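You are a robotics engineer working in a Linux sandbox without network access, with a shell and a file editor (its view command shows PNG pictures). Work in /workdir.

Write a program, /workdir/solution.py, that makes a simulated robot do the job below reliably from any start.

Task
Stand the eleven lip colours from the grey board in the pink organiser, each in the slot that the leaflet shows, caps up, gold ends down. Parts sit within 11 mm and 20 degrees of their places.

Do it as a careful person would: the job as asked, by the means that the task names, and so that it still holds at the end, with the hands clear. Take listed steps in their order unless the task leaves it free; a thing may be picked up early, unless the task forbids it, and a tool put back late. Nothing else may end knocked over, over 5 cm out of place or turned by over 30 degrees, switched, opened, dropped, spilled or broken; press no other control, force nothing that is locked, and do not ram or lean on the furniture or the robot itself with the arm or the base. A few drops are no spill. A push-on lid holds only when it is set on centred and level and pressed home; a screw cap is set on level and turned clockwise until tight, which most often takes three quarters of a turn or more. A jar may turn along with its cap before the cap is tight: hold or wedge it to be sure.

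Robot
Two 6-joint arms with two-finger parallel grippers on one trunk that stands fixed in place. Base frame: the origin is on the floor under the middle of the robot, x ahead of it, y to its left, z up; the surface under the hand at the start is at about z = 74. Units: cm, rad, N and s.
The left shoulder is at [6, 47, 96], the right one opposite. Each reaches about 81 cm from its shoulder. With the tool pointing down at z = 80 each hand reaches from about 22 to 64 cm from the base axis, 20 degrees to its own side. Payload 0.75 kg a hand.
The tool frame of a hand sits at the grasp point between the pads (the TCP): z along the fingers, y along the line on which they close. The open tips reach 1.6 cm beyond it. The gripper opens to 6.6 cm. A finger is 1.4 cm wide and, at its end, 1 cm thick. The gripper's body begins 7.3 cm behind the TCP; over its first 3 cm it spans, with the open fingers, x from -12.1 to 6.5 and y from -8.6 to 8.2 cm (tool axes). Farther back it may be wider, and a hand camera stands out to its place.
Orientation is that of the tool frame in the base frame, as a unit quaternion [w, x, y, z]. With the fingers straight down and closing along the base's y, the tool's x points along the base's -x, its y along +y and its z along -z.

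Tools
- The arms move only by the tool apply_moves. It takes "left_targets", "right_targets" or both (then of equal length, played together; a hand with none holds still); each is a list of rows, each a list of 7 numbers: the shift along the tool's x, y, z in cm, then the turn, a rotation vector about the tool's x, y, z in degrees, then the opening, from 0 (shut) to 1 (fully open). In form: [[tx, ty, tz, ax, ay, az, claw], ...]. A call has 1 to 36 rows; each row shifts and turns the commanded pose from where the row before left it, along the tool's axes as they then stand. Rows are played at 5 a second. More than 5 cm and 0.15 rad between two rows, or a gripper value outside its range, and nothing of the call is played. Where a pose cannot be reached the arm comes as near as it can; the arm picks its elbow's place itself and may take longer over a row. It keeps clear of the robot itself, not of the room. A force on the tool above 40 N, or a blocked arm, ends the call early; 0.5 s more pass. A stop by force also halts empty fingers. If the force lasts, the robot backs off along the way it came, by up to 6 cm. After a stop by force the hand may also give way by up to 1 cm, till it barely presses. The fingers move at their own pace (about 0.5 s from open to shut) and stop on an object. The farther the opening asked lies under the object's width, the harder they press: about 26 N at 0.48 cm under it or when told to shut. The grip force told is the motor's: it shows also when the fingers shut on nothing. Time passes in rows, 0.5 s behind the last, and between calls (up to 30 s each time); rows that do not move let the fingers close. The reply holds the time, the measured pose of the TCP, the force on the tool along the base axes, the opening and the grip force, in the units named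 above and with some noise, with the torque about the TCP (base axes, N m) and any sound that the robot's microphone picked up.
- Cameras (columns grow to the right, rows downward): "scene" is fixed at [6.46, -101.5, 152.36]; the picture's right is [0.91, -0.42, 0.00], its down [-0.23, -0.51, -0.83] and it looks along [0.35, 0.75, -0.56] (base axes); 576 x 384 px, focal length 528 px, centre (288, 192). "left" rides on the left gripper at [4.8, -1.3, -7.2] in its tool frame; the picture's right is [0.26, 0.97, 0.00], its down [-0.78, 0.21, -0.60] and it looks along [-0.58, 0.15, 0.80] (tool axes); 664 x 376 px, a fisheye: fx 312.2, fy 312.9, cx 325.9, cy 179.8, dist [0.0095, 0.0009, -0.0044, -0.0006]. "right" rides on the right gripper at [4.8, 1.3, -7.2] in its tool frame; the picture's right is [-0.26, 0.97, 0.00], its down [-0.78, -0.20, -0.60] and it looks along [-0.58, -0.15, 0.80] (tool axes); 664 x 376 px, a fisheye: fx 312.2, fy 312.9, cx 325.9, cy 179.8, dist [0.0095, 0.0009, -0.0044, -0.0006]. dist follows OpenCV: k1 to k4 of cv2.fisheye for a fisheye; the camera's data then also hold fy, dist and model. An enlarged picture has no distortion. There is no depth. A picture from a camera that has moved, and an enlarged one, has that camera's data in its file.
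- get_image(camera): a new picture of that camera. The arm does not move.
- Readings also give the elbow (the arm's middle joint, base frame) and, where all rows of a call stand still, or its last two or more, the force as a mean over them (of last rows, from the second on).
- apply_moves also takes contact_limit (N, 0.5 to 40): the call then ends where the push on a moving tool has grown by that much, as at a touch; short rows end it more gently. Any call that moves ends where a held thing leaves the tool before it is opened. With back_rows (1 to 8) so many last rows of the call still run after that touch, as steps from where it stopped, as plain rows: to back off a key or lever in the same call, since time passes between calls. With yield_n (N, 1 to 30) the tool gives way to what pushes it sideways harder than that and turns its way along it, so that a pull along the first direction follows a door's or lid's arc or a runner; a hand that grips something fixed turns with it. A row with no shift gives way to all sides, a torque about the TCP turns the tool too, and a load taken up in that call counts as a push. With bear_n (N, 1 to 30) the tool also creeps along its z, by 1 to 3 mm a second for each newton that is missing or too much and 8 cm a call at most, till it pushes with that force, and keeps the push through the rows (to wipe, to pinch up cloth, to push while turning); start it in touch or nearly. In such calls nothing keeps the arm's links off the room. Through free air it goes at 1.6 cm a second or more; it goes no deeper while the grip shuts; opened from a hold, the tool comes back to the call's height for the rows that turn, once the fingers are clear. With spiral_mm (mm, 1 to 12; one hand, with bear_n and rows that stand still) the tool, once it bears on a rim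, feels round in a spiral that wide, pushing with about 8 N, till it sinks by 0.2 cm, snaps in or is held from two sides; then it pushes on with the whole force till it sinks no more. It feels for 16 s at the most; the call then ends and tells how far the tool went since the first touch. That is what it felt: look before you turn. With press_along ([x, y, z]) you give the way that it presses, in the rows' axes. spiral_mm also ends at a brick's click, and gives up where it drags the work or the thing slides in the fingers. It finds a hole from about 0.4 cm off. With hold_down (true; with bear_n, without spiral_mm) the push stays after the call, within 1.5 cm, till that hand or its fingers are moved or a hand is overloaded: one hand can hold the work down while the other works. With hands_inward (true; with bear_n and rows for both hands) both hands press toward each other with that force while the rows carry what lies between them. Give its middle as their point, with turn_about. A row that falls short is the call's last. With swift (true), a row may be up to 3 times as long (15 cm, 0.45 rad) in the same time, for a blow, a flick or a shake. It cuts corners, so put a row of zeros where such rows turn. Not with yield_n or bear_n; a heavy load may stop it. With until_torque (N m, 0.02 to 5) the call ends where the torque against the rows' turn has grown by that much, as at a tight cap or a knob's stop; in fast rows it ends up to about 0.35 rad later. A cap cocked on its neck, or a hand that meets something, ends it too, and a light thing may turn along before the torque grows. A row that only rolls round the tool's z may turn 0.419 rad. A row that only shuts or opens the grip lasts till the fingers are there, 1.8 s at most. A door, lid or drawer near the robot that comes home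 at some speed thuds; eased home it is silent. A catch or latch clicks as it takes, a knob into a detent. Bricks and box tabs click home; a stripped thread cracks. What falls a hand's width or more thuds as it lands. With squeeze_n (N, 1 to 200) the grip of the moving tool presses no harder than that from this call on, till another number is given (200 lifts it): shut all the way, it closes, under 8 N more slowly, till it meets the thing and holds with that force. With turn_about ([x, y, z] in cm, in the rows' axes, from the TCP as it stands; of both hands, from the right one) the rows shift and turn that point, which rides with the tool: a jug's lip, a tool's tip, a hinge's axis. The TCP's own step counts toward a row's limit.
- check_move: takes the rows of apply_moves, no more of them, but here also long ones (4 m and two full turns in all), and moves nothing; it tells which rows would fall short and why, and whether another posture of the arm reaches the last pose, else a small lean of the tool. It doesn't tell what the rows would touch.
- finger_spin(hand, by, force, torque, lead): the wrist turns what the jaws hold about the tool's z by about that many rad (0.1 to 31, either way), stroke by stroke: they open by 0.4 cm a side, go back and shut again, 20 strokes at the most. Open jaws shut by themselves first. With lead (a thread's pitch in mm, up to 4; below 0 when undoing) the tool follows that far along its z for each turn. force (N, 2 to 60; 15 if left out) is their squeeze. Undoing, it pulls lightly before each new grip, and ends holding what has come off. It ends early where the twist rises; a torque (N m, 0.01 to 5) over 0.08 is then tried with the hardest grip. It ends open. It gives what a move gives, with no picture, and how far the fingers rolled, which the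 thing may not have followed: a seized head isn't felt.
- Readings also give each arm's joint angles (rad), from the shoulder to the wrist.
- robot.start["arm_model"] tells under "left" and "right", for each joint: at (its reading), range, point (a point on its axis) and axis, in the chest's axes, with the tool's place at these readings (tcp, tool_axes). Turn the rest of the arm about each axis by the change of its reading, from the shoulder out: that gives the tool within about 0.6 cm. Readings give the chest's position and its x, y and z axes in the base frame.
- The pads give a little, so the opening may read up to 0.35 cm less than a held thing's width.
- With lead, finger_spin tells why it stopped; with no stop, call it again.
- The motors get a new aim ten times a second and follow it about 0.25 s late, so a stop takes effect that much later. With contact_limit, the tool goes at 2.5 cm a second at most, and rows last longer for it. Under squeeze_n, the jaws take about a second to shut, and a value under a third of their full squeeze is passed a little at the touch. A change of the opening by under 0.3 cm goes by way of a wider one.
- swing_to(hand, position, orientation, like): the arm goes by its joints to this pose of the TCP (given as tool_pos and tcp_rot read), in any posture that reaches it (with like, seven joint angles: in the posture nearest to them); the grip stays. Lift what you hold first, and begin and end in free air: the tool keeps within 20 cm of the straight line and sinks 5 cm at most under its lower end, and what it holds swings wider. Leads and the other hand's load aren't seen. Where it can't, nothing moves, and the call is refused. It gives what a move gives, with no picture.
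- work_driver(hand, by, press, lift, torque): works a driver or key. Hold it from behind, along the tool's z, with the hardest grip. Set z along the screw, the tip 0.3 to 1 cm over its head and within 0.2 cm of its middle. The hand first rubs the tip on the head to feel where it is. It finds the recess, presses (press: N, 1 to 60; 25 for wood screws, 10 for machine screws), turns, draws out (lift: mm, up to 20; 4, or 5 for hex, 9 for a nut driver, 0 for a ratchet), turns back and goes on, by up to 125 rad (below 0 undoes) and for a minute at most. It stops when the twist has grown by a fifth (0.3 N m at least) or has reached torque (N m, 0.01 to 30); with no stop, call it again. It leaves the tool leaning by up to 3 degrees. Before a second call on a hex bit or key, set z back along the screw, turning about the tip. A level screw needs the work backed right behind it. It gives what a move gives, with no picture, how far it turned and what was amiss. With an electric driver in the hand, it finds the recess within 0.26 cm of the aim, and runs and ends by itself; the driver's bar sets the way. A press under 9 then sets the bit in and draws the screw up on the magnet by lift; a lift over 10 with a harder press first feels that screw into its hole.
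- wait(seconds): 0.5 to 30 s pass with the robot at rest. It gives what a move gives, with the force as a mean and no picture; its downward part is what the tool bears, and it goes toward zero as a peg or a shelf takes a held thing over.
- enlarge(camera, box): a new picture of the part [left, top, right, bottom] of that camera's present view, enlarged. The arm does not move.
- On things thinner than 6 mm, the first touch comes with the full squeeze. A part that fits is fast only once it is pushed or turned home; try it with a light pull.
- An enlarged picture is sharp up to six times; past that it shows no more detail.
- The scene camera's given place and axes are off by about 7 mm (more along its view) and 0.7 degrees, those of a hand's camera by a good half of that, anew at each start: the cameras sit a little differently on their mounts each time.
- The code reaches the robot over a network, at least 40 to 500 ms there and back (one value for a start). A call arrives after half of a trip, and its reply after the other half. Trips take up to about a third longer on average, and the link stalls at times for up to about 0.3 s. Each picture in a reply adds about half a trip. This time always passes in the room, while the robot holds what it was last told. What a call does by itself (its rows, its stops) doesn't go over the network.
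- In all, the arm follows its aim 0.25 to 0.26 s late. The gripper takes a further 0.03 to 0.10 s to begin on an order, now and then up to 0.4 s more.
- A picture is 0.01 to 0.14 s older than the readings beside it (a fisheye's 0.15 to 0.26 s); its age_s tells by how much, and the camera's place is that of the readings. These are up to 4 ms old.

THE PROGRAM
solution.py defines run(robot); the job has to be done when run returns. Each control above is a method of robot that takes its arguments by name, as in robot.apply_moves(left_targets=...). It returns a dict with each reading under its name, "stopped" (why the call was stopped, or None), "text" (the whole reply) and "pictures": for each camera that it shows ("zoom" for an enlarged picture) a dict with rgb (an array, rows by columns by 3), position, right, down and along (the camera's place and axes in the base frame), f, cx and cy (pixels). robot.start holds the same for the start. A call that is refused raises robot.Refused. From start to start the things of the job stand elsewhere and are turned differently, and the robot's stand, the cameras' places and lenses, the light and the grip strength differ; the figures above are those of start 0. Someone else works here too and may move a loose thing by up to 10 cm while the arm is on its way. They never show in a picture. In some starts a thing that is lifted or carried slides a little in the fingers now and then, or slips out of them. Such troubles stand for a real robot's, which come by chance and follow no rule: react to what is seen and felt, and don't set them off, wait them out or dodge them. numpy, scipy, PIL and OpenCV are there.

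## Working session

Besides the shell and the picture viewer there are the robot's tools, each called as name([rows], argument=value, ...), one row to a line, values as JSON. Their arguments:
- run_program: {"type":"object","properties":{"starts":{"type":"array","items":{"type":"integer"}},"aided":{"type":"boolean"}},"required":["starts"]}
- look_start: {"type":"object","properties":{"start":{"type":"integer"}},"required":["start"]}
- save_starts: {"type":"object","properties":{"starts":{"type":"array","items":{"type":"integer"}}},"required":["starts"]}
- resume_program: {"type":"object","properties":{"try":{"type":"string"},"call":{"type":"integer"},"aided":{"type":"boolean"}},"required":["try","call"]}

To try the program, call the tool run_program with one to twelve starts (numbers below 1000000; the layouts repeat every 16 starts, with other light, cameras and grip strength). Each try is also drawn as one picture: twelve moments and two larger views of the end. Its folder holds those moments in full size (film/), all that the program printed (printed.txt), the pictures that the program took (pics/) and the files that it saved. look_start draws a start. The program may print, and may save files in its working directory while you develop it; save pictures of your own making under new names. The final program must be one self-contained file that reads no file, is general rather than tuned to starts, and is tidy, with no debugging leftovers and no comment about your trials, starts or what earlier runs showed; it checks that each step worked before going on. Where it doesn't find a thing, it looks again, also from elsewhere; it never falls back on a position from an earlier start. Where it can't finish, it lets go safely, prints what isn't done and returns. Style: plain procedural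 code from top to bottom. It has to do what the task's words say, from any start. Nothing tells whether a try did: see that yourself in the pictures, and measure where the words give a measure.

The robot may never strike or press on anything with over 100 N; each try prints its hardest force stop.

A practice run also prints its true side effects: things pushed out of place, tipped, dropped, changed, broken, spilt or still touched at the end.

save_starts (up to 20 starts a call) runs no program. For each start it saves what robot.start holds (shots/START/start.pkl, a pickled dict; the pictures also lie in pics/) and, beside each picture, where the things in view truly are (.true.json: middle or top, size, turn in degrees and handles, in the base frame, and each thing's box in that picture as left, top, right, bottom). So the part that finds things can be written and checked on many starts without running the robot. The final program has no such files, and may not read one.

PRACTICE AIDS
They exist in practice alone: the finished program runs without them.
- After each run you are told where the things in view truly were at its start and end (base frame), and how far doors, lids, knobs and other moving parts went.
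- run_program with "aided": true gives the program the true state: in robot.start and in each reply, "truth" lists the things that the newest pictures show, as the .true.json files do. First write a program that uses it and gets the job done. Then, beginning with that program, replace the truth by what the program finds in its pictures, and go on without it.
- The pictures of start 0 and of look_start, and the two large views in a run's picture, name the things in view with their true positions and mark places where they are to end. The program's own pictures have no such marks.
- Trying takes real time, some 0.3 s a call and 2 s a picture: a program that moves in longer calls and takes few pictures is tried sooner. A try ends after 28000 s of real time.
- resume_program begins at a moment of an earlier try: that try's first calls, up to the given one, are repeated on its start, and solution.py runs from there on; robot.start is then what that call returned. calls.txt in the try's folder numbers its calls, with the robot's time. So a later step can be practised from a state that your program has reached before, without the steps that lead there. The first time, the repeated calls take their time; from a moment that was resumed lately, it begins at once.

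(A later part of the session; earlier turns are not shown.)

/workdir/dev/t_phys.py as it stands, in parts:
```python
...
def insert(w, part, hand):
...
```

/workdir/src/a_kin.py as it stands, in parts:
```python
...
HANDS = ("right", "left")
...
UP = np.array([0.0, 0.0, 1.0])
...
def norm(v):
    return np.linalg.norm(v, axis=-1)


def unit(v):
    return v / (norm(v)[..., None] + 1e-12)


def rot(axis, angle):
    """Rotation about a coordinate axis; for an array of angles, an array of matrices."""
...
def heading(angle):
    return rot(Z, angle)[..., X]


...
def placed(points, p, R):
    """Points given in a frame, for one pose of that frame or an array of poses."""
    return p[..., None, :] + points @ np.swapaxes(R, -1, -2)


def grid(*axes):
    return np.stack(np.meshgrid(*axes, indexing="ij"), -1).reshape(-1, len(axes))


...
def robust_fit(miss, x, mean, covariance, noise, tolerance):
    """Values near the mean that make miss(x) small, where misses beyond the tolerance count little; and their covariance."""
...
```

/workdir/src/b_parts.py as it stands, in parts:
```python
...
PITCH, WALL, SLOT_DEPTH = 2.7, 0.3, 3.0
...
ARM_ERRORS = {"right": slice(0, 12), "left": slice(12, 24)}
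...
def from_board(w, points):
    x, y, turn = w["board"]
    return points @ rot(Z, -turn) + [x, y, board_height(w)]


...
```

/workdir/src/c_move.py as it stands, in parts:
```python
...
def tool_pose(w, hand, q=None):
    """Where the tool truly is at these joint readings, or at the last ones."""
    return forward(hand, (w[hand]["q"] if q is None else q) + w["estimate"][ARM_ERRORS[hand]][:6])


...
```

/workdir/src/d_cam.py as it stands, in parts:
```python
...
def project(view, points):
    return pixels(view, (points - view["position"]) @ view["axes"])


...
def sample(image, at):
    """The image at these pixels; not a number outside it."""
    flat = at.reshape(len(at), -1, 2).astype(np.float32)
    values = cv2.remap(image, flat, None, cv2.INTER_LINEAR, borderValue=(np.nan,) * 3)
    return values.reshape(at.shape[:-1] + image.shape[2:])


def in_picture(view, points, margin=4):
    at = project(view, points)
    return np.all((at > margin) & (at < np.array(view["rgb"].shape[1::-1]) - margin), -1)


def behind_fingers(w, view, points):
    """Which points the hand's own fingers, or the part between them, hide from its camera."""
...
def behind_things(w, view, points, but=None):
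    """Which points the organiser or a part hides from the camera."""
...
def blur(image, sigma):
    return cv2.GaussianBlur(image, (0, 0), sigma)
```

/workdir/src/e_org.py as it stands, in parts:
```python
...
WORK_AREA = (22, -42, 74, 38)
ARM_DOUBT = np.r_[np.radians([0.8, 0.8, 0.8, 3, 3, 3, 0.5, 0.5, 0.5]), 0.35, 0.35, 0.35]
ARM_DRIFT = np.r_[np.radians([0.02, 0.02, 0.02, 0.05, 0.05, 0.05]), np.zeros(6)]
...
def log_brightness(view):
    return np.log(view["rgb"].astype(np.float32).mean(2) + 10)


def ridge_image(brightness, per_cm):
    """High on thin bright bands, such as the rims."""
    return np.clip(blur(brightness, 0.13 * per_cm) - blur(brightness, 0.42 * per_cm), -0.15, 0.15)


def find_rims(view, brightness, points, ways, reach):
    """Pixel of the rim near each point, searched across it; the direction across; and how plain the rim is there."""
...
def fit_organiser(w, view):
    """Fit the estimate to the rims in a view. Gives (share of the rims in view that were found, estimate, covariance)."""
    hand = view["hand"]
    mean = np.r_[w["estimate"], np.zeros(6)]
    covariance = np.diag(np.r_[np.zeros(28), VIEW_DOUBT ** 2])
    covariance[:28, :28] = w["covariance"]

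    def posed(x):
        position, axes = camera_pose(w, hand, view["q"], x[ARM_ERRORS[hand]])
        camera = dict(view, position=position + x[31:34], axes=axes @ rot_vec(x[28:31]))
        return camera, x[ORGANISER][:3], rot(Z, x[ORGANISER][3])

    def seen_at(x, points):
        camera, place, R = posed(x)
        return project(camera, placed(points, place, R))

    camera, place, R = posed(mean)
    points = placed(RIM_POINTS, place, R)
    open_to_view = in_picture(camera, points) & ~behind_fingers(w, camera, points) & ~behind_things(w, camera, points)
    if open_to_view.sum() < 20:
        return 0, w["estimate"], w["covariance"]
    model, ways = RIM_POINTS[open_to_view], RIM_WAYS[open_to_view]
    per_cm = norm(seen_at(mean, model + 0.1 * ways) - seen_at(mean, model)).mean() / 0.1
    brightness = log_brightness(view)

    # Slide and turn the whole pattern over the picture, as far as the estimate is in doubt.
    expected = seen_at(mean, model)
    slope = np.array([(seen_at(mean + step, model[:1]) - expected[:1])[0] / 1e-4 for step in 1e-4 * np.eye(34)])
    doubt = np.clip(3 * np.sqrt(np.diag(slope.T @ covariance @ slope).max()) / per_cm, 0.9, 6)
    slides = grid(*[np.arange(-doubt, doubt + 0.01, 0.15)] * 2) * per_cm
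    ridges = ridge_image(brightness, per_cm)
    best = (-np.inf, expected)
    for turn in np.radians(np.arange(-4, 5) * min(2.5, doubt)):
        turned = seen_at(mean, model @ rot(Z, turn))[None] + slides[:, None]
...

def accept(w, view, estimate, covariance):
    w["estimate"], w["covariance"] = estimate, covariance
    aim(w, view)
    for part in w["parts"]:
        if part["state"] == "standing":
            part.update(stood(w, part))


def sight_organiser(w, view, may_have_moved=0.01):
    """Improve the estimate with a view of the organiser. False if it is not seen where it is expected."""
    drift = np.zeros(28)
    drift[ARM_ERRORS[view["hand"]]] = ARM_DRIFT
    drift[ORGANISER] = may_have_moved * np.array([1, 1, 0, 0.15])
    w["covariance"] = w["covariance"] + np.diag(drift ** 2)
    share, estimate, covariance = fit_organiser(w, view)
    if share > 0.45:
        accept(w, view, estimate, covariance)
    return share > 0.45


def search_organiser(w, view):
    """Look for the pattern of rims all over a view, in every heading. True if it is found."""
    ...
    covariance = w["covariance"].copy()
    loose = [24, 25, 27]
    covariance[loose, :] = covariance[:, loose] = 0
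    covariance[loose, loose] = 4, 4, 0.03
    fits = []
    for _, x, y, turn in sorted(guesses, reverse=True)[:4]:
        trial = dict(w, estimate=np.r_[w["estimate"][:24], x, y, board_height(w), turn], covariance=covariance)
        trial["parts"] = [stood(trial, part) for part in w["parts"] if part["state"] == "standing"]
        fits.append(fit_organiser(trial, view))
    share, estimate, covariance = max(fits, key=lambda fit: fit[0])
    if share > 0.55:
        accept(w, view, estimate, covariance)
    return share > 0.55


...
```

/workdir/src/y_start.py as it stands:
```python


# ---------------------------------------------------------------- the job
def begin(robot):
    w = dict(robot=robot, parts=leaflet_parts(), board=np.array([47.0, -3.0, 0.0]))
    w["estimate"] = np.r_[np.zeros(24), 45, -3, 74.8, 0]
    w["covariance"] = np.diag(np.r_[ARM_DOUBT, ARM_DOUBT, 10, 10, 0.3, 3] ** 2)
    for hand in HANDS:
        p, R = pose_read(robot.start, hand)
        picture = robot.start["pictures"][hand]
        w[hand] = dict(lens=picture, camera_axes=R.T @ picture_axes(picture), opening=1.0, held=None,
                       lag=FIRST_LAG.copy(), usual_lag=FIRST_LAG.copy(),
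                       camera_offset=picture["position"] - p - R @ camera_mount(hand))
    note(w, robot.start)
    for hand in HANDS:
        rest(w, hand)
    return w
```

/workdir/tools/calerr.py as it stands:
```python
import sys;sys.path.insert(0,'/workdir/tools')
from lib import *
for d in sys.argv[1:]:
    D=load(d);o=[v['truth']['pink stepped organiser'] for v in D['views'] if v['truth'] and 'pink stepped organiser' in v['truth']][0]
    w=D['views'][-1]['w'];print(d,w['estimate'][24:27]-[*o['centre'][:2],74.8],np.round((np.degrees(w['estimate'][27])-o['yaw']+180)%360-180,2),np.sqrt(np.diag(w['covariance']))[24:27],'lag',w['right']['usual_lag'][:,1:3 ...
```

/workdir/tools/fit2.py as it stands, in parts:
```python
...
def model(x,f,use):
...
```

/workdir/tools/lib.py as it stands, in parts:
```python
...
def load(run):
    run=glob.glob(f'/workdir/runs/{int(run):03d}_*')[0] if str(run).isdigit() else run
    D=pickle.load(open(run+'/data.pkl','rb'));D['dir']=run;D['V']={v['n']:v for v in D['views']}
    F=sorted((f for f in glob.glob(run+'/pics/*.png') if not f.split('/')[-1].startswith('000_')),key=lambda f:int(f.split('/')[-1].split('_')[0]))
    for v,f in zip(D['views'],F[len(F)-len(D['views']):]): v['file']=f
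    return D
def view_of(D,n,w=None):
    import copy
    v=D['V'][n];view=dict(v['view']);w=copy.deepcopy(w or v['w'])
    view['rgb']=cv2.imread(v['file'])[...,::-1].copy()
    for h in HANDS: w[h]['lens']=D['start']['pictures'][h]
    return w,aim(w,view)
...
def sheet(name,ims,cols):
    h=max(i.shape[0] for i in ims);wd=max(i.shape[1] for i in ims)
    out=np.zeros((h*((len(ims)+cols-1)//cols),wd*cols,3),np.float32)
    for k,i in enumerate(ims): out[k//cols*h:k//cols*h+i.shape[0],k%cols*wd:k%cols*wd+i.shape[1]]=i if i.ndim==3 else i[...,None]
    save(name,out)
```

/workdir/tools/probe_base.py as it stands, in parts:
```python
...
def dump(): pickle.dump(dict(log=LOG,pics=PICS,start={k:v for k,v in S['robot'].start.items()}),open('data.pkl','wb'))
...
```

View /tmp/m.png

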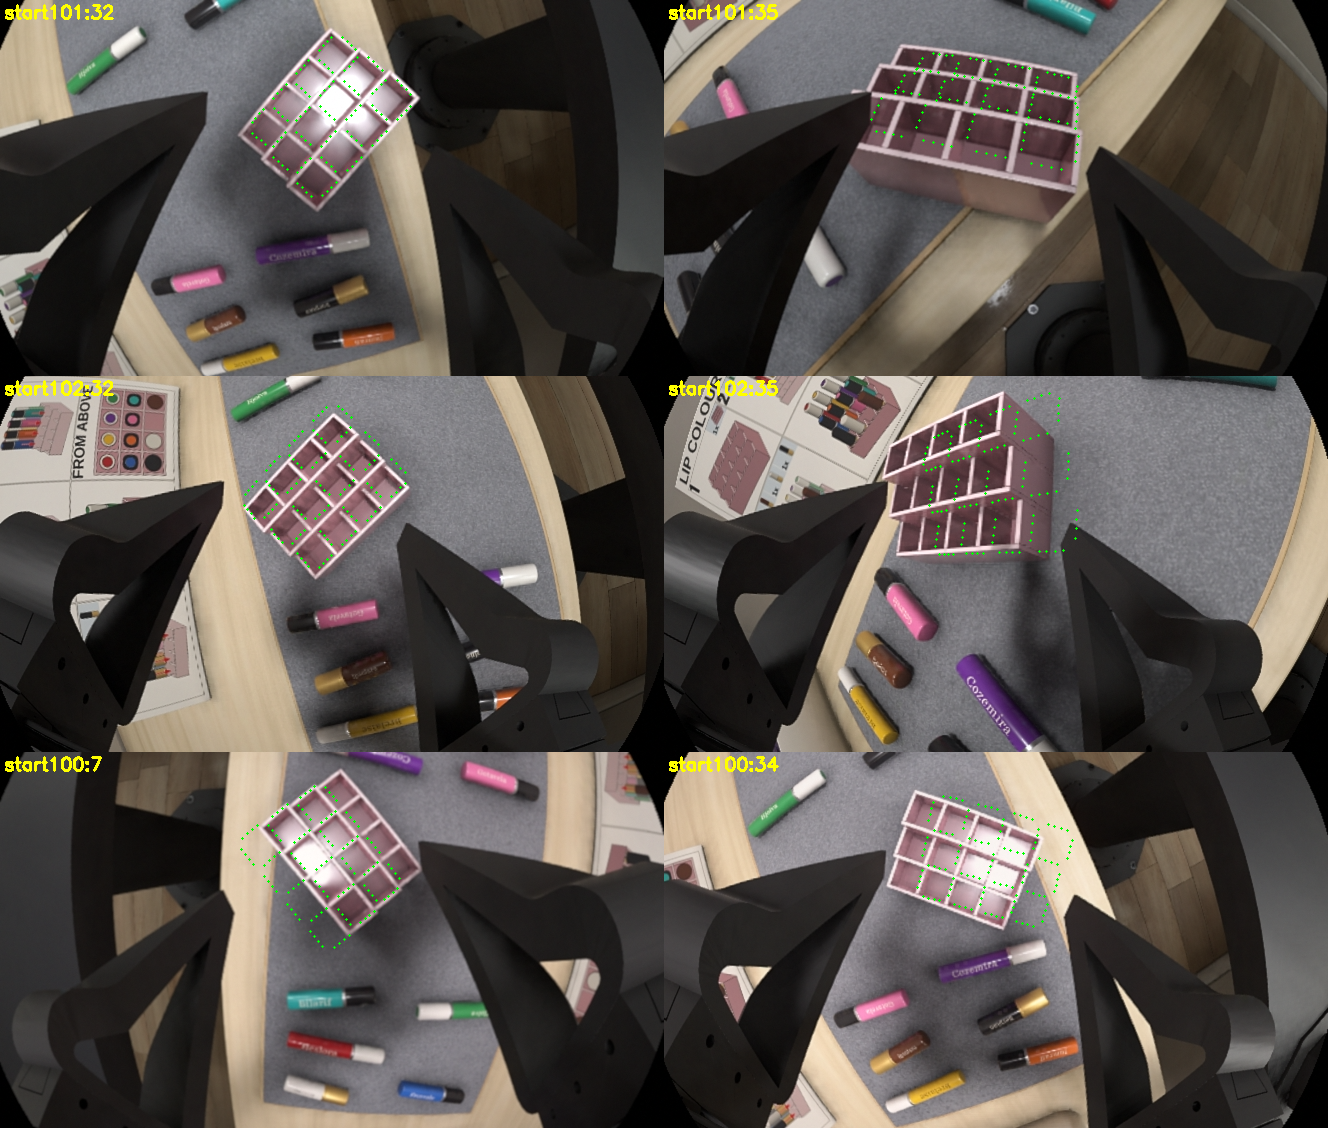

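```bash
cd /workdir; python - <<'E'
s=open('src/e_org.py').read()
a=s.index('    # Slide and turn the whole pattern');b=s.index('def accept(')
s=s[:a]+'''    smooth = blur(brightness, 0.8)

    def settle(start):
        x, spread = robust_fit(lambda x: (seen_at(x, model[::5]) - start[::5]).ravel(), mean, mean, covariance, 0.1 * per_cm, 1e3)
        for reach in np.array([0.6, 0.4, 0.25, 0.15]) * per_cm:
            camera, place, R = posed(x)
            found, across, strength = find_rims(camera, smooth, placed(model, place, R), ways @ R.T, max(reach, 2.5))
            plain = strength > 0.06
            if plain.sum() < 12:
                return failed

            def miss(x):
                return ((seen_at(x, model[plain]) - found[plain]) * across[plain]).sum(1)

            x, spread = robust_fit(miss, x, mean, covariance, 0.05 * per_cm, reach / 5)
        hits = np.zeros(len(model), bool)
        hits[plain] = np.abs(miss(x)) < max(0.8, 0.05 * per_cm)
        return min(hits[ways[:, axis] == 1].sum() / (np.sum(ways[:, axis] == 1) + 2) for axis in (X, Y)), x[:28], spread[:28, :28]

    # Slide and turn the whole pattern over the picture, as far as the estimate is in doubt.
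    expected = seen_at(mean, model)
    slope = np.array([(seen_at(mean + step, model[:1]) - expected[:1])[0] / 1e-4 for step in 1e-4 * np.eye(34)])
    doubt = np.clip(3 * np.sqrt(np.diag(slope.T @ covariance @ slope).max()) / per_cm, 0.9, 6)
    slides = grid(*[np.arange(-doubt, doubt + 0.01, 0.15)] * 2)
    turned = [seen_at(mean, model @ rot(Z, turn)) for turn in np.radians(np.arange(-4, 5) * min(2.5, doubt))]
    ridges = ridge_image(brightness, per_cm)
    match = np.array([np.nan_to_num(sample(ridges, pattern + per_cm * slides[:, None])).mean(1) for pattern in turned])

    # The pattern also fits fairly well one slot aside, so the best fit must stand out from the others.
    fits = [failed]
    while len(fits) < 7 and match.max() > -1 and fits[0][0] < 0.88:
        turn, slide = np.unravel_index(match.argmax(), match.shape)
        match[:, norm(slides - slides[slide]) < 1.5] = -1
        fits = sorted(fits + [settle(turned[turn] + per_cm * slides[slide])], key=lambda fit: -fit[0])
    middles = [seen_at(np.r_[fit[1], np.zeros(6)], model).mean(0) for fit in fits]
    rivals = [fit[0] for fit, at in zip(fits, middles) if norm(at - middles[0]) > per_cm]
    return fits[0] if fits[0][0] > max(rivals, default=0) + 0.07 else failed


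'''+s[b:]
s=s.replace('''    if open_to_view.sum() < 20:
        return 0, w["estimate"], w["covariance"]''','''    failed = (0, w["estimate"], w["covariance"])
    if open_to_view.sum() < 20:
        return failed''').replace('''    brightness = log_brightness(view)

    smooth''','''    brightness = log_brightness(view)
    smooth''')
s=s.replace('''        fits.append(fit_organiser(trial, view))
''','''        fits.append(fit_organiser(trial, view))
        if fits[-1][0] > 0.8:
            break
''')
s=s.replace('share > 0.55','share > 0.65').replace('share > 0.45','share > 0.55')
open('src/e_org.py','w').write(s)
E
cat > tools/replay_cal.py <<'E'
import sys;sys.path.insert(0,'/workdir/tools')
from lib import *
import lib
f0=lib.fit_organiser;last=[0]
def f(w,v):
    o=f0(w,v);last[0]=max(last[0],o[0]);return o
lib.fit_organiser=f
for d in sys.argv[1:]:
    D=load(d);o=[v['truth']['pink stepped organiser'] for v in D['views'] if v['truth'] and 'pink stepped organiser' in v['truth']][0]
    w,_=view_of(D,D['views'][0]['n']);t0=time.process_time();out=[]
    for i,v in enumerate(D['views']):
        if v['zoom'] or v['n']>(56 if '009' in d else 999): continue
        _,view=view_of(D,v['n'],w);last[0]=0
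        ok=search_organiser(w,view) if i<2 else sight_organiser(w,view)
        out.append(f"{view['hand'][0]}{last[0]:.2f}".replace('0.','.'))
    print(d,' '.join(out),f'{time.process_time()-t0:.0f}s')
    print('   ',w['estimate'][24:27]-[*o['centre'][:2],74.8],np.round((np.degrees(w['estimate'][27])-o['yaw']+180)%360-180,2),np.sqrt(np.diag(w['covariance']))[24:27],*[np.r_[np.degrees(w['estimate'][ARM_ERRORS[h]][:9]),w['estimate'][ARM_ERRORS[h]][9:]].round(1) for h in HANDS])
    pickle.dump({k:w[k] for k in('estimate','covariance')},open(d+'/cal.pkl','wb'))
E
python tools/replay_cal.py runs/011_* runs/009_start3 runs/010_start104
```

```text
runs/011_start100 r.91 r.92 r.95 r.96 r.96 r.96 r.97 r.95 r.96 r.00 r.00 r.00 l.89 l.89 l.97 l.94 l.97 l.95 l.95 l.97 l.96 l.00 l.90 9s
    [ 0.54  0.03 -0.17] 0.6 [0.08 0.07 0.1 ] [-1.6 -0.2  0.   4.  -0.5 -6.6 -0.1 -0.2 -0.4 -0.2  0.2 -0.2] [-1.5 -0.1  0.4  3.1 -0.8  3.2 -0.1  0.2 -0.   0.4  0.3 -0.5]
runs/011_start101 r.90 r.92 r.90 r.97 r.96 r.94 r.97 r.97 r.97 r.00 r.90 r.00 l.71 l.68 l.67 l.77 l.80 l.82 l.73 l.67 l.72 l.75 l.63 l.00 l.76 12s
    [ 0.01 -0.3  -0.17] -2.18 [0.08 0.06 0.08] [ 0.2  0.4 -0.3 -2.   1.6  3.2 -0.6 -0.2  0.1  0.5 -0.3  0.2] [ 2.4  0.4 -0.5  0.5  1.3 -1.5  0.  -0.  -0.1 -0.5  0.4  1.3]
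runs/011_start102 r.92 r.91 r.97 r.97 r.97 r.92 r.97 r.97 r.97 r.95 r.86 r.00 l.97 l.97 l.97 l.97 l.97 l.96 l.97 l.97 l.97 l.97 9s
    [-0.15  0.07  0.04] 0.68 [0.08 0.08 0.1 ] [ 0.8  0.2 -0.5 -1.7  0.6 -1.7 -0.1  0.1  0.   0.  -0.1 -0.2] [-0.3 -0.3  0.3  1.  -0.  -0.3  0.1  0.2  0.   0.8  0.2 -0.9]
runs/011_start103 r.90 r.95 r.94 r.97 r.96 r.94 r.97 r.94 r.97 r.95 r.94 r.96 l.97 l.95 l.96 l.92 l.95 l.96 l.97 l.91 l.00 l.00 9s
    [-0.53  0.01 -0.18] 0.23 [0.08 0.07 0.09] [-0.1 -0.2  0.5  0.3  0.9  2.  -0.2 -0.   0.   0.7  0.2  0. ] [ 0.9  0.2  0.2 -2.3  0.8  2.6 -0.  -0.1 -0.1 -0.  -0.2  0.3]
runs/011_start109 r.82 r.87 r.87 r.97 r.97 r.90 r.97 r.97 r.97 r.93 r.00 r.95 l.87 l.97 l.89 l.90 l.97 l.95 l.83 l.86 l.00 l.00 12s
    [-0.03  0.07 -0.01] 0.63 [0.09 0.08 0.1 ] [-0.7  0.  -0.4  2.   1.   0.3 -0.7  0.1  0.   0.1  0.2 -0.2] [-1.1 -0.1 -0.2  2.8  0.9 -1.4 -0.1  0.3  0.4  0.2 -0.6 -0.4]
runs/009_start3 r.96 r.95 r.94 r.97 r.97 r.81 r.95 r.90 r.97 r.00 r.00 r.94 l.97 l.93 l.97 l.92 l.96 l.77 l.92 l.89 l.00 l.86 10s
    [ 0.72  0.54 -0.18] 0.39 [0.09 0.09 0.11] [ 0.8  0.4 -0.4 -0.6 -3.3  3.7 -0.1 -0.1  0.1  0.1  0.  -0. ] [-0.2  0.   0.3 -1.5 -1.  -2.3  0.1  0.1  0.   0.5  0.2 -0. ]
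runs/010_start104 r.92 r.92 r.94 r.97 r.96 r.97 r.97 r.90 r.97 r.96 r.95 r.82 l.97 l.97 l.96 l.76 l.94 l.77 l.74 l.00 l.00 l.00 9s
    [ 0.17  0.03 -0.09] -0.01 [0.08 0.1  0.09] [-0.2 -0.   0.2  0.8 -0.7 -2.4  0.1 -0.   0.1  0.2 -0.6  0.4] [ 0.4  0.2 -0.6 -0.8  0.1  0.5 -0.2 -0.  -0.1  0.4  0.1 -0.3]
```

```bash
cd /workdir; cat > /tmp/h.py <<'E'
import sys;sys.path.insert(0,'/workdir/tools')
from lib import *
import lib,inspect
src=open('/workdir/src/e_org.py').read().replace("    middles = [","    DBG.update(locals())\n    middles = [")
lib.DBG={};exec(src,lib.__dict__)
D=load('runs/011_start101')
w,_=view_of(D,D['views'][0]['n'])
for i,v in enumerate(D['views']):
    _,view=view_of(D,v['n'],w)
    ok=lib.search_organiser(w,view) if i<2 else lib.sight_organiser(w,view)
    if v['n']==32: break
G=lib.DBG;ims=[]
print(G['doubt'],G['per_cm'],len(G['model']))
for f in G['fits'][:3]:
    im=cv2.resize(view['rgb'],None,fx=3,fy=3,interpolation=cv2.INTER_CUBIC)
    for u in G['seen_at'](np.r_[f[1],np.zeros(6)],G['model']): cv2.circle(im,tuple(np.round(u*3+1).astype(int).tolist()),2,(0,200,0),-1)
    print(f[0],np.degrees(f[1][12:21]),f[1][21:]);ims.append(im[60:680,680:1300])
sheet('/tmp/m.png',ims,3)
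E
python /tmp/h.py
```

```text
6.0 12.769676588751366 124
0.7121212121212122 [ 1.91  0.98  0.5   1.06 -0.59 -1.2   0.01 -0.07 -0.05] [ 0.23  0.13  0.32 42.23 -1.92 74.73  0.54]
0.5606060606060606 [-0.32 -0.16  0.16  0.04  3.61 -2.19  0.03  0.01  0.06] [-0.13  0.15 -0.08 42.41 -2.08 74.71  0.54]
0.48484848484848486 [ 3.03  1.1   0.57  3.06 -0.96  0.14  0.01 -0.06 -0.12] [ 0.41  0.21  0.45 42.53 -2.14 74.73  0.54]
```

View /tmp/m.png

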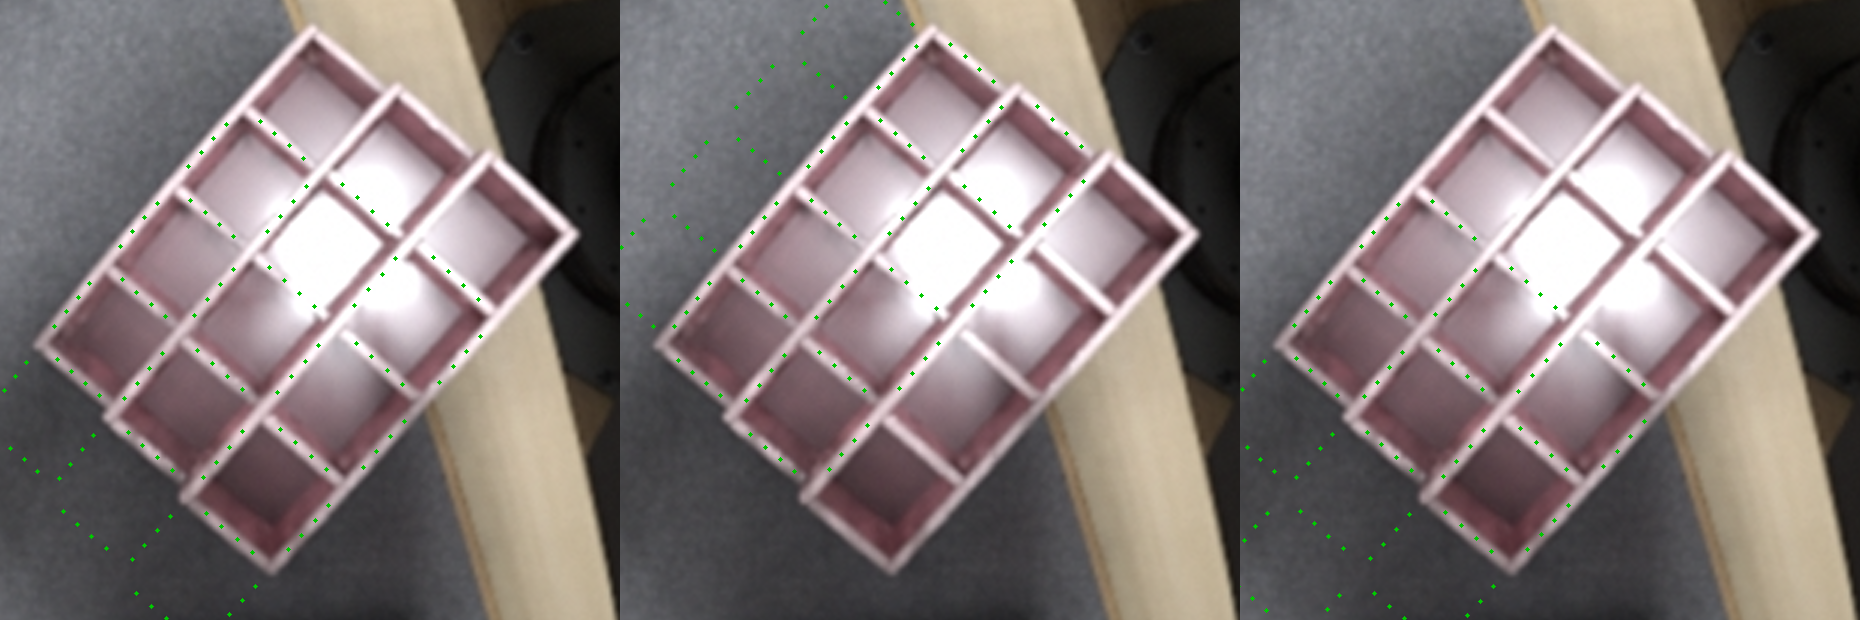

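```bash
cd /workdir; python - <<'E'
s=open('src/e_org.py').read()
a=s.index('    # The pattern also fits fairly well');b=s.index('def accept(')
s=s[:a]+'''    best = failed
    for _ in range(3):
        turn, slide = np.unravel_index(match.argmax(), match.shape)
        if best[0] < 0.5 and match[turn, slide] > -1:
            best = max(best, settle(turned[turn] + per_cm * slides[slide]), key=lambda fit: fit[0])
        match[:, norm(slides - slides[slide]) < 0.7] = -1

    # The pattern also fits fairly well one slot aside, so the fit must stand out from those neighbours.
    for _ in range(4):
        if not 0.3 < best[0] < 0.88:
            break
        aside = [seen_at(np.r_[best[1], np.zeros(6)], model + [x * PITCH, y * PITCH, 0]) for x, y in ((1, 0), (-1, 0), (0, 1), (0, -1))]
        rivals = [settle(start) for start in aside if np.abs((start - expected).mean(0)).max() < (doubt + 0.5) * per_cm]
        rival = max(rivals, key=lambda fit: fit[0], default=failed)
        if rival[0] <= best[0]:
            return best if rival[0] < best[0] - 0.07 else failed
        best = rival
    return best


'''+s[b:]
s=s.replace('''for pattern in turned])

    best''','''for pattern in turned])
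    best''')
open('src/e_org.py','w').write(s)
s=open('src/y_start.py').read()
s=s.replace('10, 10, 0.3, 3]','10, 10, 0.15, 3]')
open('src/y_start.py','w').write(s)
E
sed -i 's/^    w,_=view_of(D,D\[.views.\]\[0\]\[.n.\]);t0/    w,_=view_of(D,D["views"][0]["n"]);w["covariance"][26,26]=.15**2;t0/' tools/replay_cal.py
python tools/replay_cal.py runs/011_* runs/009_start3 runs/010_start104
```

```text
runs/011_start100 r.91 r.92 r.95 r.96 r.96 r.96 r.97 r.95 r.96 r.00 r.00 r.00 l.89 l.89 l.97 l.95 l.97 l.95 l.95 l.97 l.96 l.00 l.93 10s
    [ 0.53  0.03 -0.13] 0.6 [0.08 0.07 0.09] [-1.6 -0.3  0.1  4.  -0.5 -6.6 -0.1 -0.2 -0.4 -0.2  0.2 -0.2] [-1.4 -0.2  0.4  3.1 -0.8  3.2 -0.1  0.3 -0.   0.4  0.3 -0.5]
runs/011_start101 r.90 r.92 r.90 r.97 r.96 r.94 r.97 r.97 r.97 r.00 r.90 r.00 l.92 l.88 l.81 l.89 l.97 l.93 l.91 l.95 l.82 l.94 l.93 l.00 l.91 11s
    [-0.4  -0.13 -0.1 ] -0.13 [0.08 0.06 0.07] [ 0.7  0.3 -0.2 -2.1  1.6  2.8 -0.6 -0.4 -0.1  0.4 -0.3  0.1] [ 0.   0.3 -0.3  0.5  1.3 -1.7  0.1  0.1  0.1 -0.5  0.3  1.2]
runs/011_start102 r.92 r.91 r.97 r.97 r.97 r.92 r.97 r.97 r.97 r.95 r.86 r.00 l.97 l.97 l.97 l.97 l.97 l.96 l.97 l.97 l.97 l.97 11s
    [-0.15  0.07  0.03] 0.68 [0.08 0.08 0.08] [ 0.8  0.2 -0.5 -1.7  0.6 -1.7 -0.1  0.1  0.   0.  -0.1 -0.2] [-0.3 -0.3  0.3  1.  -0.  -0.3  0.1  0.2  0.   0.8  0.2 -0.9]
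runs/011_start103 r.90 r.95 r.94 r.97 r.96 r.94 r.97 r.94 r.97 r.95 r.94 r.96 l.97 l.95 l.96 l.92 l.95 l.96 l.97 l.91 l.00 l.00 10s
    [-0.54  0.02 -0.14] 0.24 [0.08 0.07 0.08] [-0.1 -0.3  0.5  0.3  0.9  2.  -0.2 -0.   0.   0.7  0.2  0. ] [ 0.9  0.2  0.2 -2.3  0.9  2.6 -0.  -0.1 -0.1 -0.  -0.2  0.3]
runs/011_start109 r.82 r.87 r.87 r.97 r.97 r.90 r.97 r.97 r.97 r.93 r.00 r.95 l.87 l.97 l.89 l.90 l.97 l.95 l.83 l.86 l.00 l.00 12s
    [-0.03  0.07 -0.01] 0.63 [0.09 0.08 0.09] [-0.7 -0.  -0.4  2.   1.   0.3 -0.7  0.1  0.   0.1  0.2 -0.2] [-1.1 -0.1 -0.2  2.8  0.9 -1.4 -0.1  0.3  0.4  0.2 -0.6 -0.4]
runs/009_start3 r.96 r.95 r.94 r.97 r.97 r.81 r.94 r.90 r.97 r.00 r.00 r.94 l.97 l.93 l.97 l.92 l.96 l.77 l.92 l.89 l.00 l.86 9s
    [ 0.71  0.56 -0.12] 0.4 [0.09 0.09 0.09] [ 0.9  0.4 -0.4 -0.6 -3.3  3.7 -0.1 -0.1  0.1  0.1  0.  -0. ] [-0.1 -0.   0.3 -1.5 -1.  -2.3  0.1  0.1  0.   0.5  0.2 -0.1]
runs/010_start104 r.92 r.92 r.94 r.97 r.96 r.97 r.97 r.90 r.97 r.96 r.95 r.82 l.97 l.97 l.96 l.76 l.94 l.77 l.74 l.00 l.00 l.00 9s
    [ 0.16  0.03 -0.07] -0.01 [0.08 0.1  0.08] [-0.2 -0.   0.2  0.8 -0.7 -2.4  0.1 -0.   0.1  0.2 -0.6  0.4] [ 0.4  0.2 -0.6 -0.8  0.1  0.5 -0.2 -0.  -0.1  0.4  0.1 -0.3]
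```

```bash
cd /workdir; sed -i 's/0.5, 0.5, 0.5\]), 0.35, 0.35, 0.35\]/0.5, 0.5, 0.5]), 0.5, 0.4, 0.7]/' src/e_org.py; sed -i 's/w\["covariance"\]\[26,26\]=.15\*\*2/w["covariance"]=np.diag(np.r_[ARM_DOUBT,ARM_DOUBT,10,10,.15,3]**2)/' tools/replay_cal.py; python tools/replay_cal.py runs/011_* runs/009_start3 runs/010_start104 | grep -v runs; cat > /tmp/f.py <<'E'
import sys;sys.path.insert(0,'/workdir/tools')
from lib import *
ims=[]
for d in sorted(glob.glob('runs/011_*'))+['runs/009_start3']:
    D=load(d);cal=pickle.load(open(d+'/cal.pkl','rb'))
    for hand in HANDS:
        v=[v for v in D['views'] if v['view']['hand']==hand][1]
        w,view=view_of(D,v['n'],dict(v['w'],**cal));p,R=tool_pose(w,hand,view['q'])
        for s in(1,-1):
            P=placed(np.array([[.5,s*3.3,1.6],[-.5,s*3.3,1.6],[.5,s*3.3,0.6]]),p,R);u=project(view,P);c=np.round(u[0]).astype(int)
            im=cv2.resize(view['rgb'][c[1]-20:c[1]+30,c[0]-25:c[0]+25],None,fx=4,fy=4,interpolation=cv2.INTER_CUBIC)
            for q in u: cv2.circle(im,tuple(np.round((q-c+[25,20])*4+1.5).astype(int).tolist()),2,(255,0,0),-1)
            ims.append(im)
sheet('/tmp/m.png',ims,8)
E
python /tmp/f.py
```

```text
    [ 0.52  0.03 -0.12] 0.61 [0.08 0.07 0.09] [-1.5 -0.3  0.1  4.  -0.5 -6.6 -0.1 -0.2 -0.4 -0.2  0.2 -0.2] [-1.4 -0.2  0.4  3.1 -0.8  3.2 -0.1  0.2  0.   0.4  0.3 -0.5]
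    [-0.39 -0.13 -0.11] -0.13 [0.08 0.06 0.07] [ 0.7  0.3 -0.3 -2.1  1.6  2.8 -0.6 -0.4 -0.2  0.4 -0.3  0.1] [ 0.   0.3 -0.3  0.5  1.3 -1.7  0.1  0.1  0.1 -0.5  0.3  1.2]
    [-0.18  0.09  0.04] 0.69 [0.08 0.08 0.09] [ 0.9  0.2 -0.5 -1.7  0.6 -1.7 -0.1  0.1  0.   0.  -0.1 -0.2] [-0.3 -0.3  0.3  1.  -0.  -0.3  0.1  0.2  0.1  0.8  0.2 -0.9]
    [-0.53  0.01 -0.14] 0.24 [0.08 0.07 0.08] [-0.1 -0.3  0.5  0.3  0.9  2.  -0.2 -0.   0.   0.7  0.2  0. ] [ 0.9  0.2  0.2 -2.3  0.8  2.6 -0.  -0.1 -0.1 -0.  -0.2  0.3]
    [-0.03  0.08 -0.  ] 0.62 [0.09 0.08 0.09] [-0.7  0.  -0.4  2.   1.   0.3 -0.7  0.1  0.   0.1  0.2 -0.2] [-1.1 -0.1 -0.2  2.8  0.9 -1.4 -0.1  0.3  0.4  0.2 -0.6 -0.4]
    [ 0.71  0.56 -0.12] 0.4 [0.09 0.09 0.09] [ 0.9  0.4 -0.4 -0.6 -3.3  3.7 -0.1 -0.1  0.1  0.1  0.  -0. ] [-0.1 -0.   0.3 -1.5 -1.  -2.3  0.1  0.   0.   0.5  0.2 -0.1]
    [ 0.16  0.05 -0.07] -0.01 [0.08 0.1  0.08] [-0.2 -0.   0.2  0.8 -0.7 -2.4  0.1  0.   0.   0.2 -0.6  0.4] [ 0.4  0.2 -0.6 -0.8  0.1  0.5 -0.2 -0.  -0.1  0.4  0.1 -0.3]
```

View /tmp/m.png

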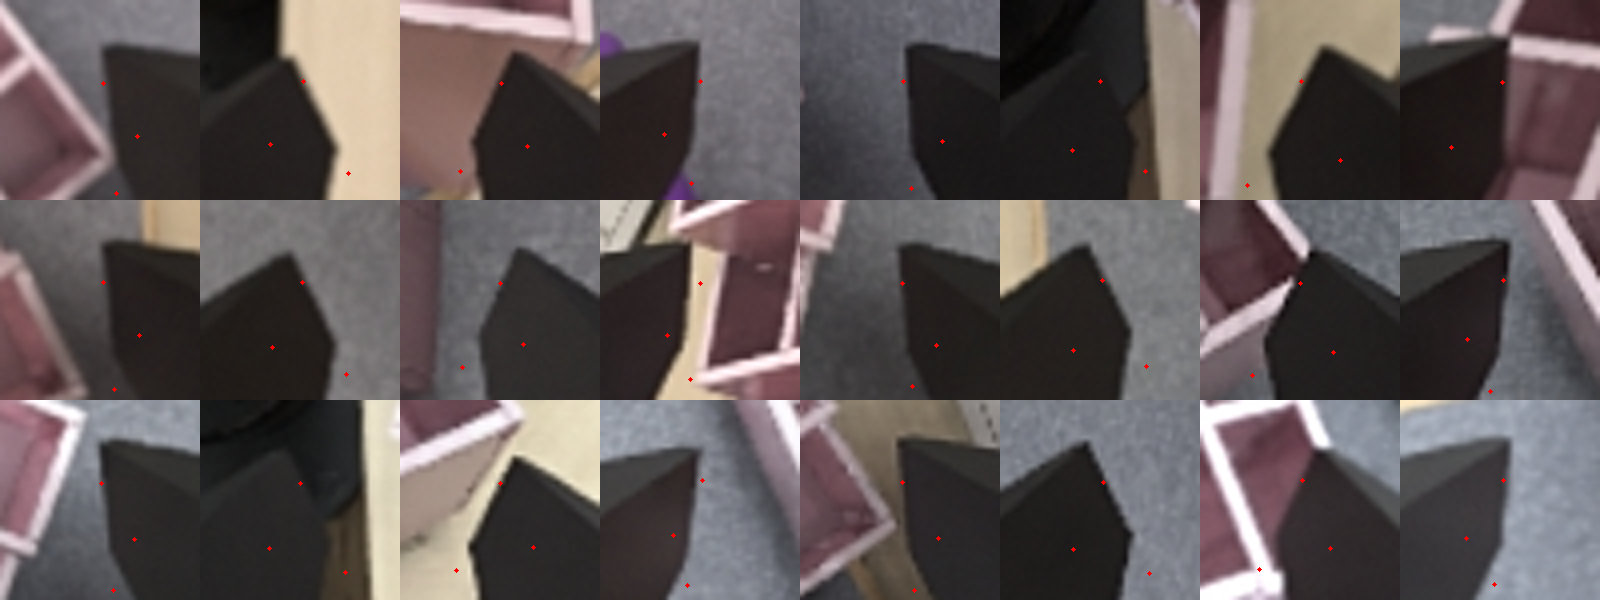

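```bash
cd /workdir
cat >> tools/lib.py <<'E'
def true_name(p):
    c,k=p['name'].split();return c+(' lipstick' if k=='lipstick' else ' lip '+k)
def all_truth(D):
    T={}
    for v in D['views'][::-1]: T.update(v['truth'] or {})
    return T
def cal_view(D,n):
    import os
    w=D['V'][n]['w']
    if os.path.exists(D['dir']+'/cal.pkl') and n<57+10*('011' in D['dir']): w=dict(w,**pickle.load(open(D['dir']+'/cal.pkl','rb')))
    return view_of(D,n,w)
SURVEYS=sorted(glob.glob('/workdir/runs/011_*'))+['/workdir/runs/009_start3','/workdir/runs/010_start104']
E
cat > /tmp/col.py <<'E'
import sys;sys.path.insert(0,'/workdir/tools')
from lib import *
rows=[];ims=[]
for d in SURVEYS:
    D=load(d);T=all_truth(D);b=T['grey felt board'];o=T['pink stepped organiser'];felts=[]
    for v in D['views']:
        if v['zoom'] or v['n']>(56 if '009' in d else 999): continue
        w,view=cal_view(D,v['n']);off=np.r_[w['estimate'][24:26]-o['centre'][:2],0]
        w['board']=np.array([*(b['centre'][:2]+off[:2]),np.radians(b['yaw']+90)])
        img=view['rgb'].astype(np.float32)
        P=from_board(w,grid(np.arange(-13,13,.5),np.arange(-27,27,.5),[0.]));P=P[in_picture(view,P)&~behind_fingers(w,view,P)]
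        c=sample(img,project(view,P)[:,None])[:,0];felt=np.nanmedian(c,0);felts.append((view['hand'][0],*felt))
        for p in w['parts']:
            if true_name(p) not in T: continue
            t=T[true_name(p)];a=heading(np.radians(t['yaw']+90));foot=np.array(t['centre'])+off-a*p['length']/2
            for paint,(s0,s1) in zip(p['paint'],((.6,p['lower']-.6),(p['cap']+.6,p['length']-.6))):
                Q=foot+np.linspace(s0,s1,12)[:,None]*a;Q=np.vstack([Q+k*np.cross(a,UP) for k in(-.3,0,.3)])
                ray=unit(view['position']-Q.mean(0))
                if in_picture(view,Q).all() and not behind_fingers(w,view,Q).any() and not behind_things(w,view,Q).any() and ray[Z]>.6:
                    rows.append((paint+('_'+p['kind'][0] if paint in('white','black') else ''),d[-3:],np.median(sample(img,project(view,Q)[:,None])[:,0],0),felt))
    for h in 'rl':
        f=np.array([x[1:] for x in felts if x[0]==h]);print(d[-3:],h,np.median(f,0),f[:,1].round().astype(int).tolist(),np.std(np.log(f[:,0]/f[:,2])).round(3))
pickle.dump(rows,open('/tmp/rows.pkl','wb'))
for paint in sorted({r[0] for r in rows}):
    c=np.array([np.log((r[2]+6)/(r[3]+6)) for r in rows if r[0]==paint]);f=np.c_[c[:,0]-c[:,1],c[:,2]-c[:,1],c.mean(1)]
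    print(f'{paint:8s}',len(c),np.percentile(f,5,0),np.median(f,0),np.percentile(f,95,0))
E
python /tmp/col.py
```

```text
100 r [109.81 104.74 110.67] [111, 107, 101, 101, 105, 104, 109, 87, 92, 109, 115, 105] 0.048
100 l [119.7  112.   116.32] [125, 112, 122, 106, 110, 112, 119, 121, 98, 104, 115] 0.015
101 r [93.72 91.56 98.77] [97, 94, 102, 102, 86, 87, 90, 87, 82, 93, 84, 100] 0.016
101 l [101.83 100.9  103.22] [101, 112, 107, 99, 113, 97, 101, 92, 112, 110, 98, 98, 91] 0.021
102 r [101.83  95.38  94.79] [94, 103, 98, 80, 93, 97, 88, 99, 93, 100, 89, 103] 0.05
102 l [114.79 109.68 111.29] [117, 110, 108, 100, 101, 112, 107, 111, 118, 110] 0.02
103 r [116.78 113.5  114.33] [124, 110, 125, 110, 118, 75, 119, 121, 113, 114, 98, 79] 0.079
103 l [104.4  104.49 111.01] [118, 105, 107, 98, 104, 106, 118, 104, 98, 99] 0.015
109 r [131.37 130.52 140.28] [142, 126, 135, 138, 148, 144, 114, 106, 124, 123, 148, 123] 0.031
109 l [158.66 160.21 168.86] [192, 145, 159, 158, 182, 161, 182, 136, 168, 151] 0.011
rt3 r [114.22 117.38 123.76] [127, 112, 123, 98, 117, 118, 97, 113, 110, 117, 126, 118] 0.043
rt3 l [134.93 138.02 149.13] [148, 136, 126, 153, 137, 143, 139, 134, 127, 145] 0.027
104 r [96.32 92.77 99.85] [94, 104, 100, 95, 98, 92, 87, 103, 92, 92, 83, 89] 0.027
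104 l [103.37 103.84 109.37] [104, 104, 106, 115, 93, 104, 111, 93, 98, 89] 0.02
black_l  43 [-0.02 -0.08 -1.15] [ 0.01 -0.03 -0.79] [ 0.06  0.04 -0.16]
black_t  186 [-0.04 -0.06 -1.14] [ 0.02 -0.02 -0.78] [ 0.06  0.02 -0.23]
blue     39 [-0.54  0.29 -0.56] [-0.46  0.45 -0.18] [-0.22  0.5   0.17]
brown    44 [ 0.23 -0.31 -0.78] [ 0.4  -0.26 -0.45] [ 0.46 -0.15 -0.15]
gold     117 [ 0.02 -0.55 -0.16] [ 0.14 -0.5   0.25] [ 0.19 -0.15  0.6 ]
green    41 [-0.8  -0.55 -0.76] [-0.68 -0.5  -0.23] [-0.48 -0.39 -0.09]
orange   28 [ 0.04 -0.62 -1.13] [ 0.47 -0.35  0.03] [ 0.58 -0.11  0.31]
pink     55 [0.32 0.14 0.07] [0.48 0.22 0.42] [0.6  0.29 0.5 ]
purple   56 [ 0.22  0.34 -0.36] [ 0.35  0.51 -0.02] [0.59 0.84 0.23]
red      47 [ 0.53 -0.07 -0.66] [ 0.86  0.   -0.31] [1.21 0.05 0.13]
teal     63 [-0.99 -0.09 -0.21] [-0.69 -0.06  0.15] [-0.36 -0.04  0.45]
white_g  193 [-0.04 -0.08  0.1 ] [ 0.   -0.06  0.57] [ 0.03 -0.03  0.7 ]
white_l  34 [-0.01 -0.08  0.08] [ 0.01 -0.07  0.51] [ 0.03 -0.05  0.63]
yellow   26 [ 0.07 -1.33 -0.46] [ 0.2  -1.13 -0.04] [ 0.21 -0.81  0.16]
```

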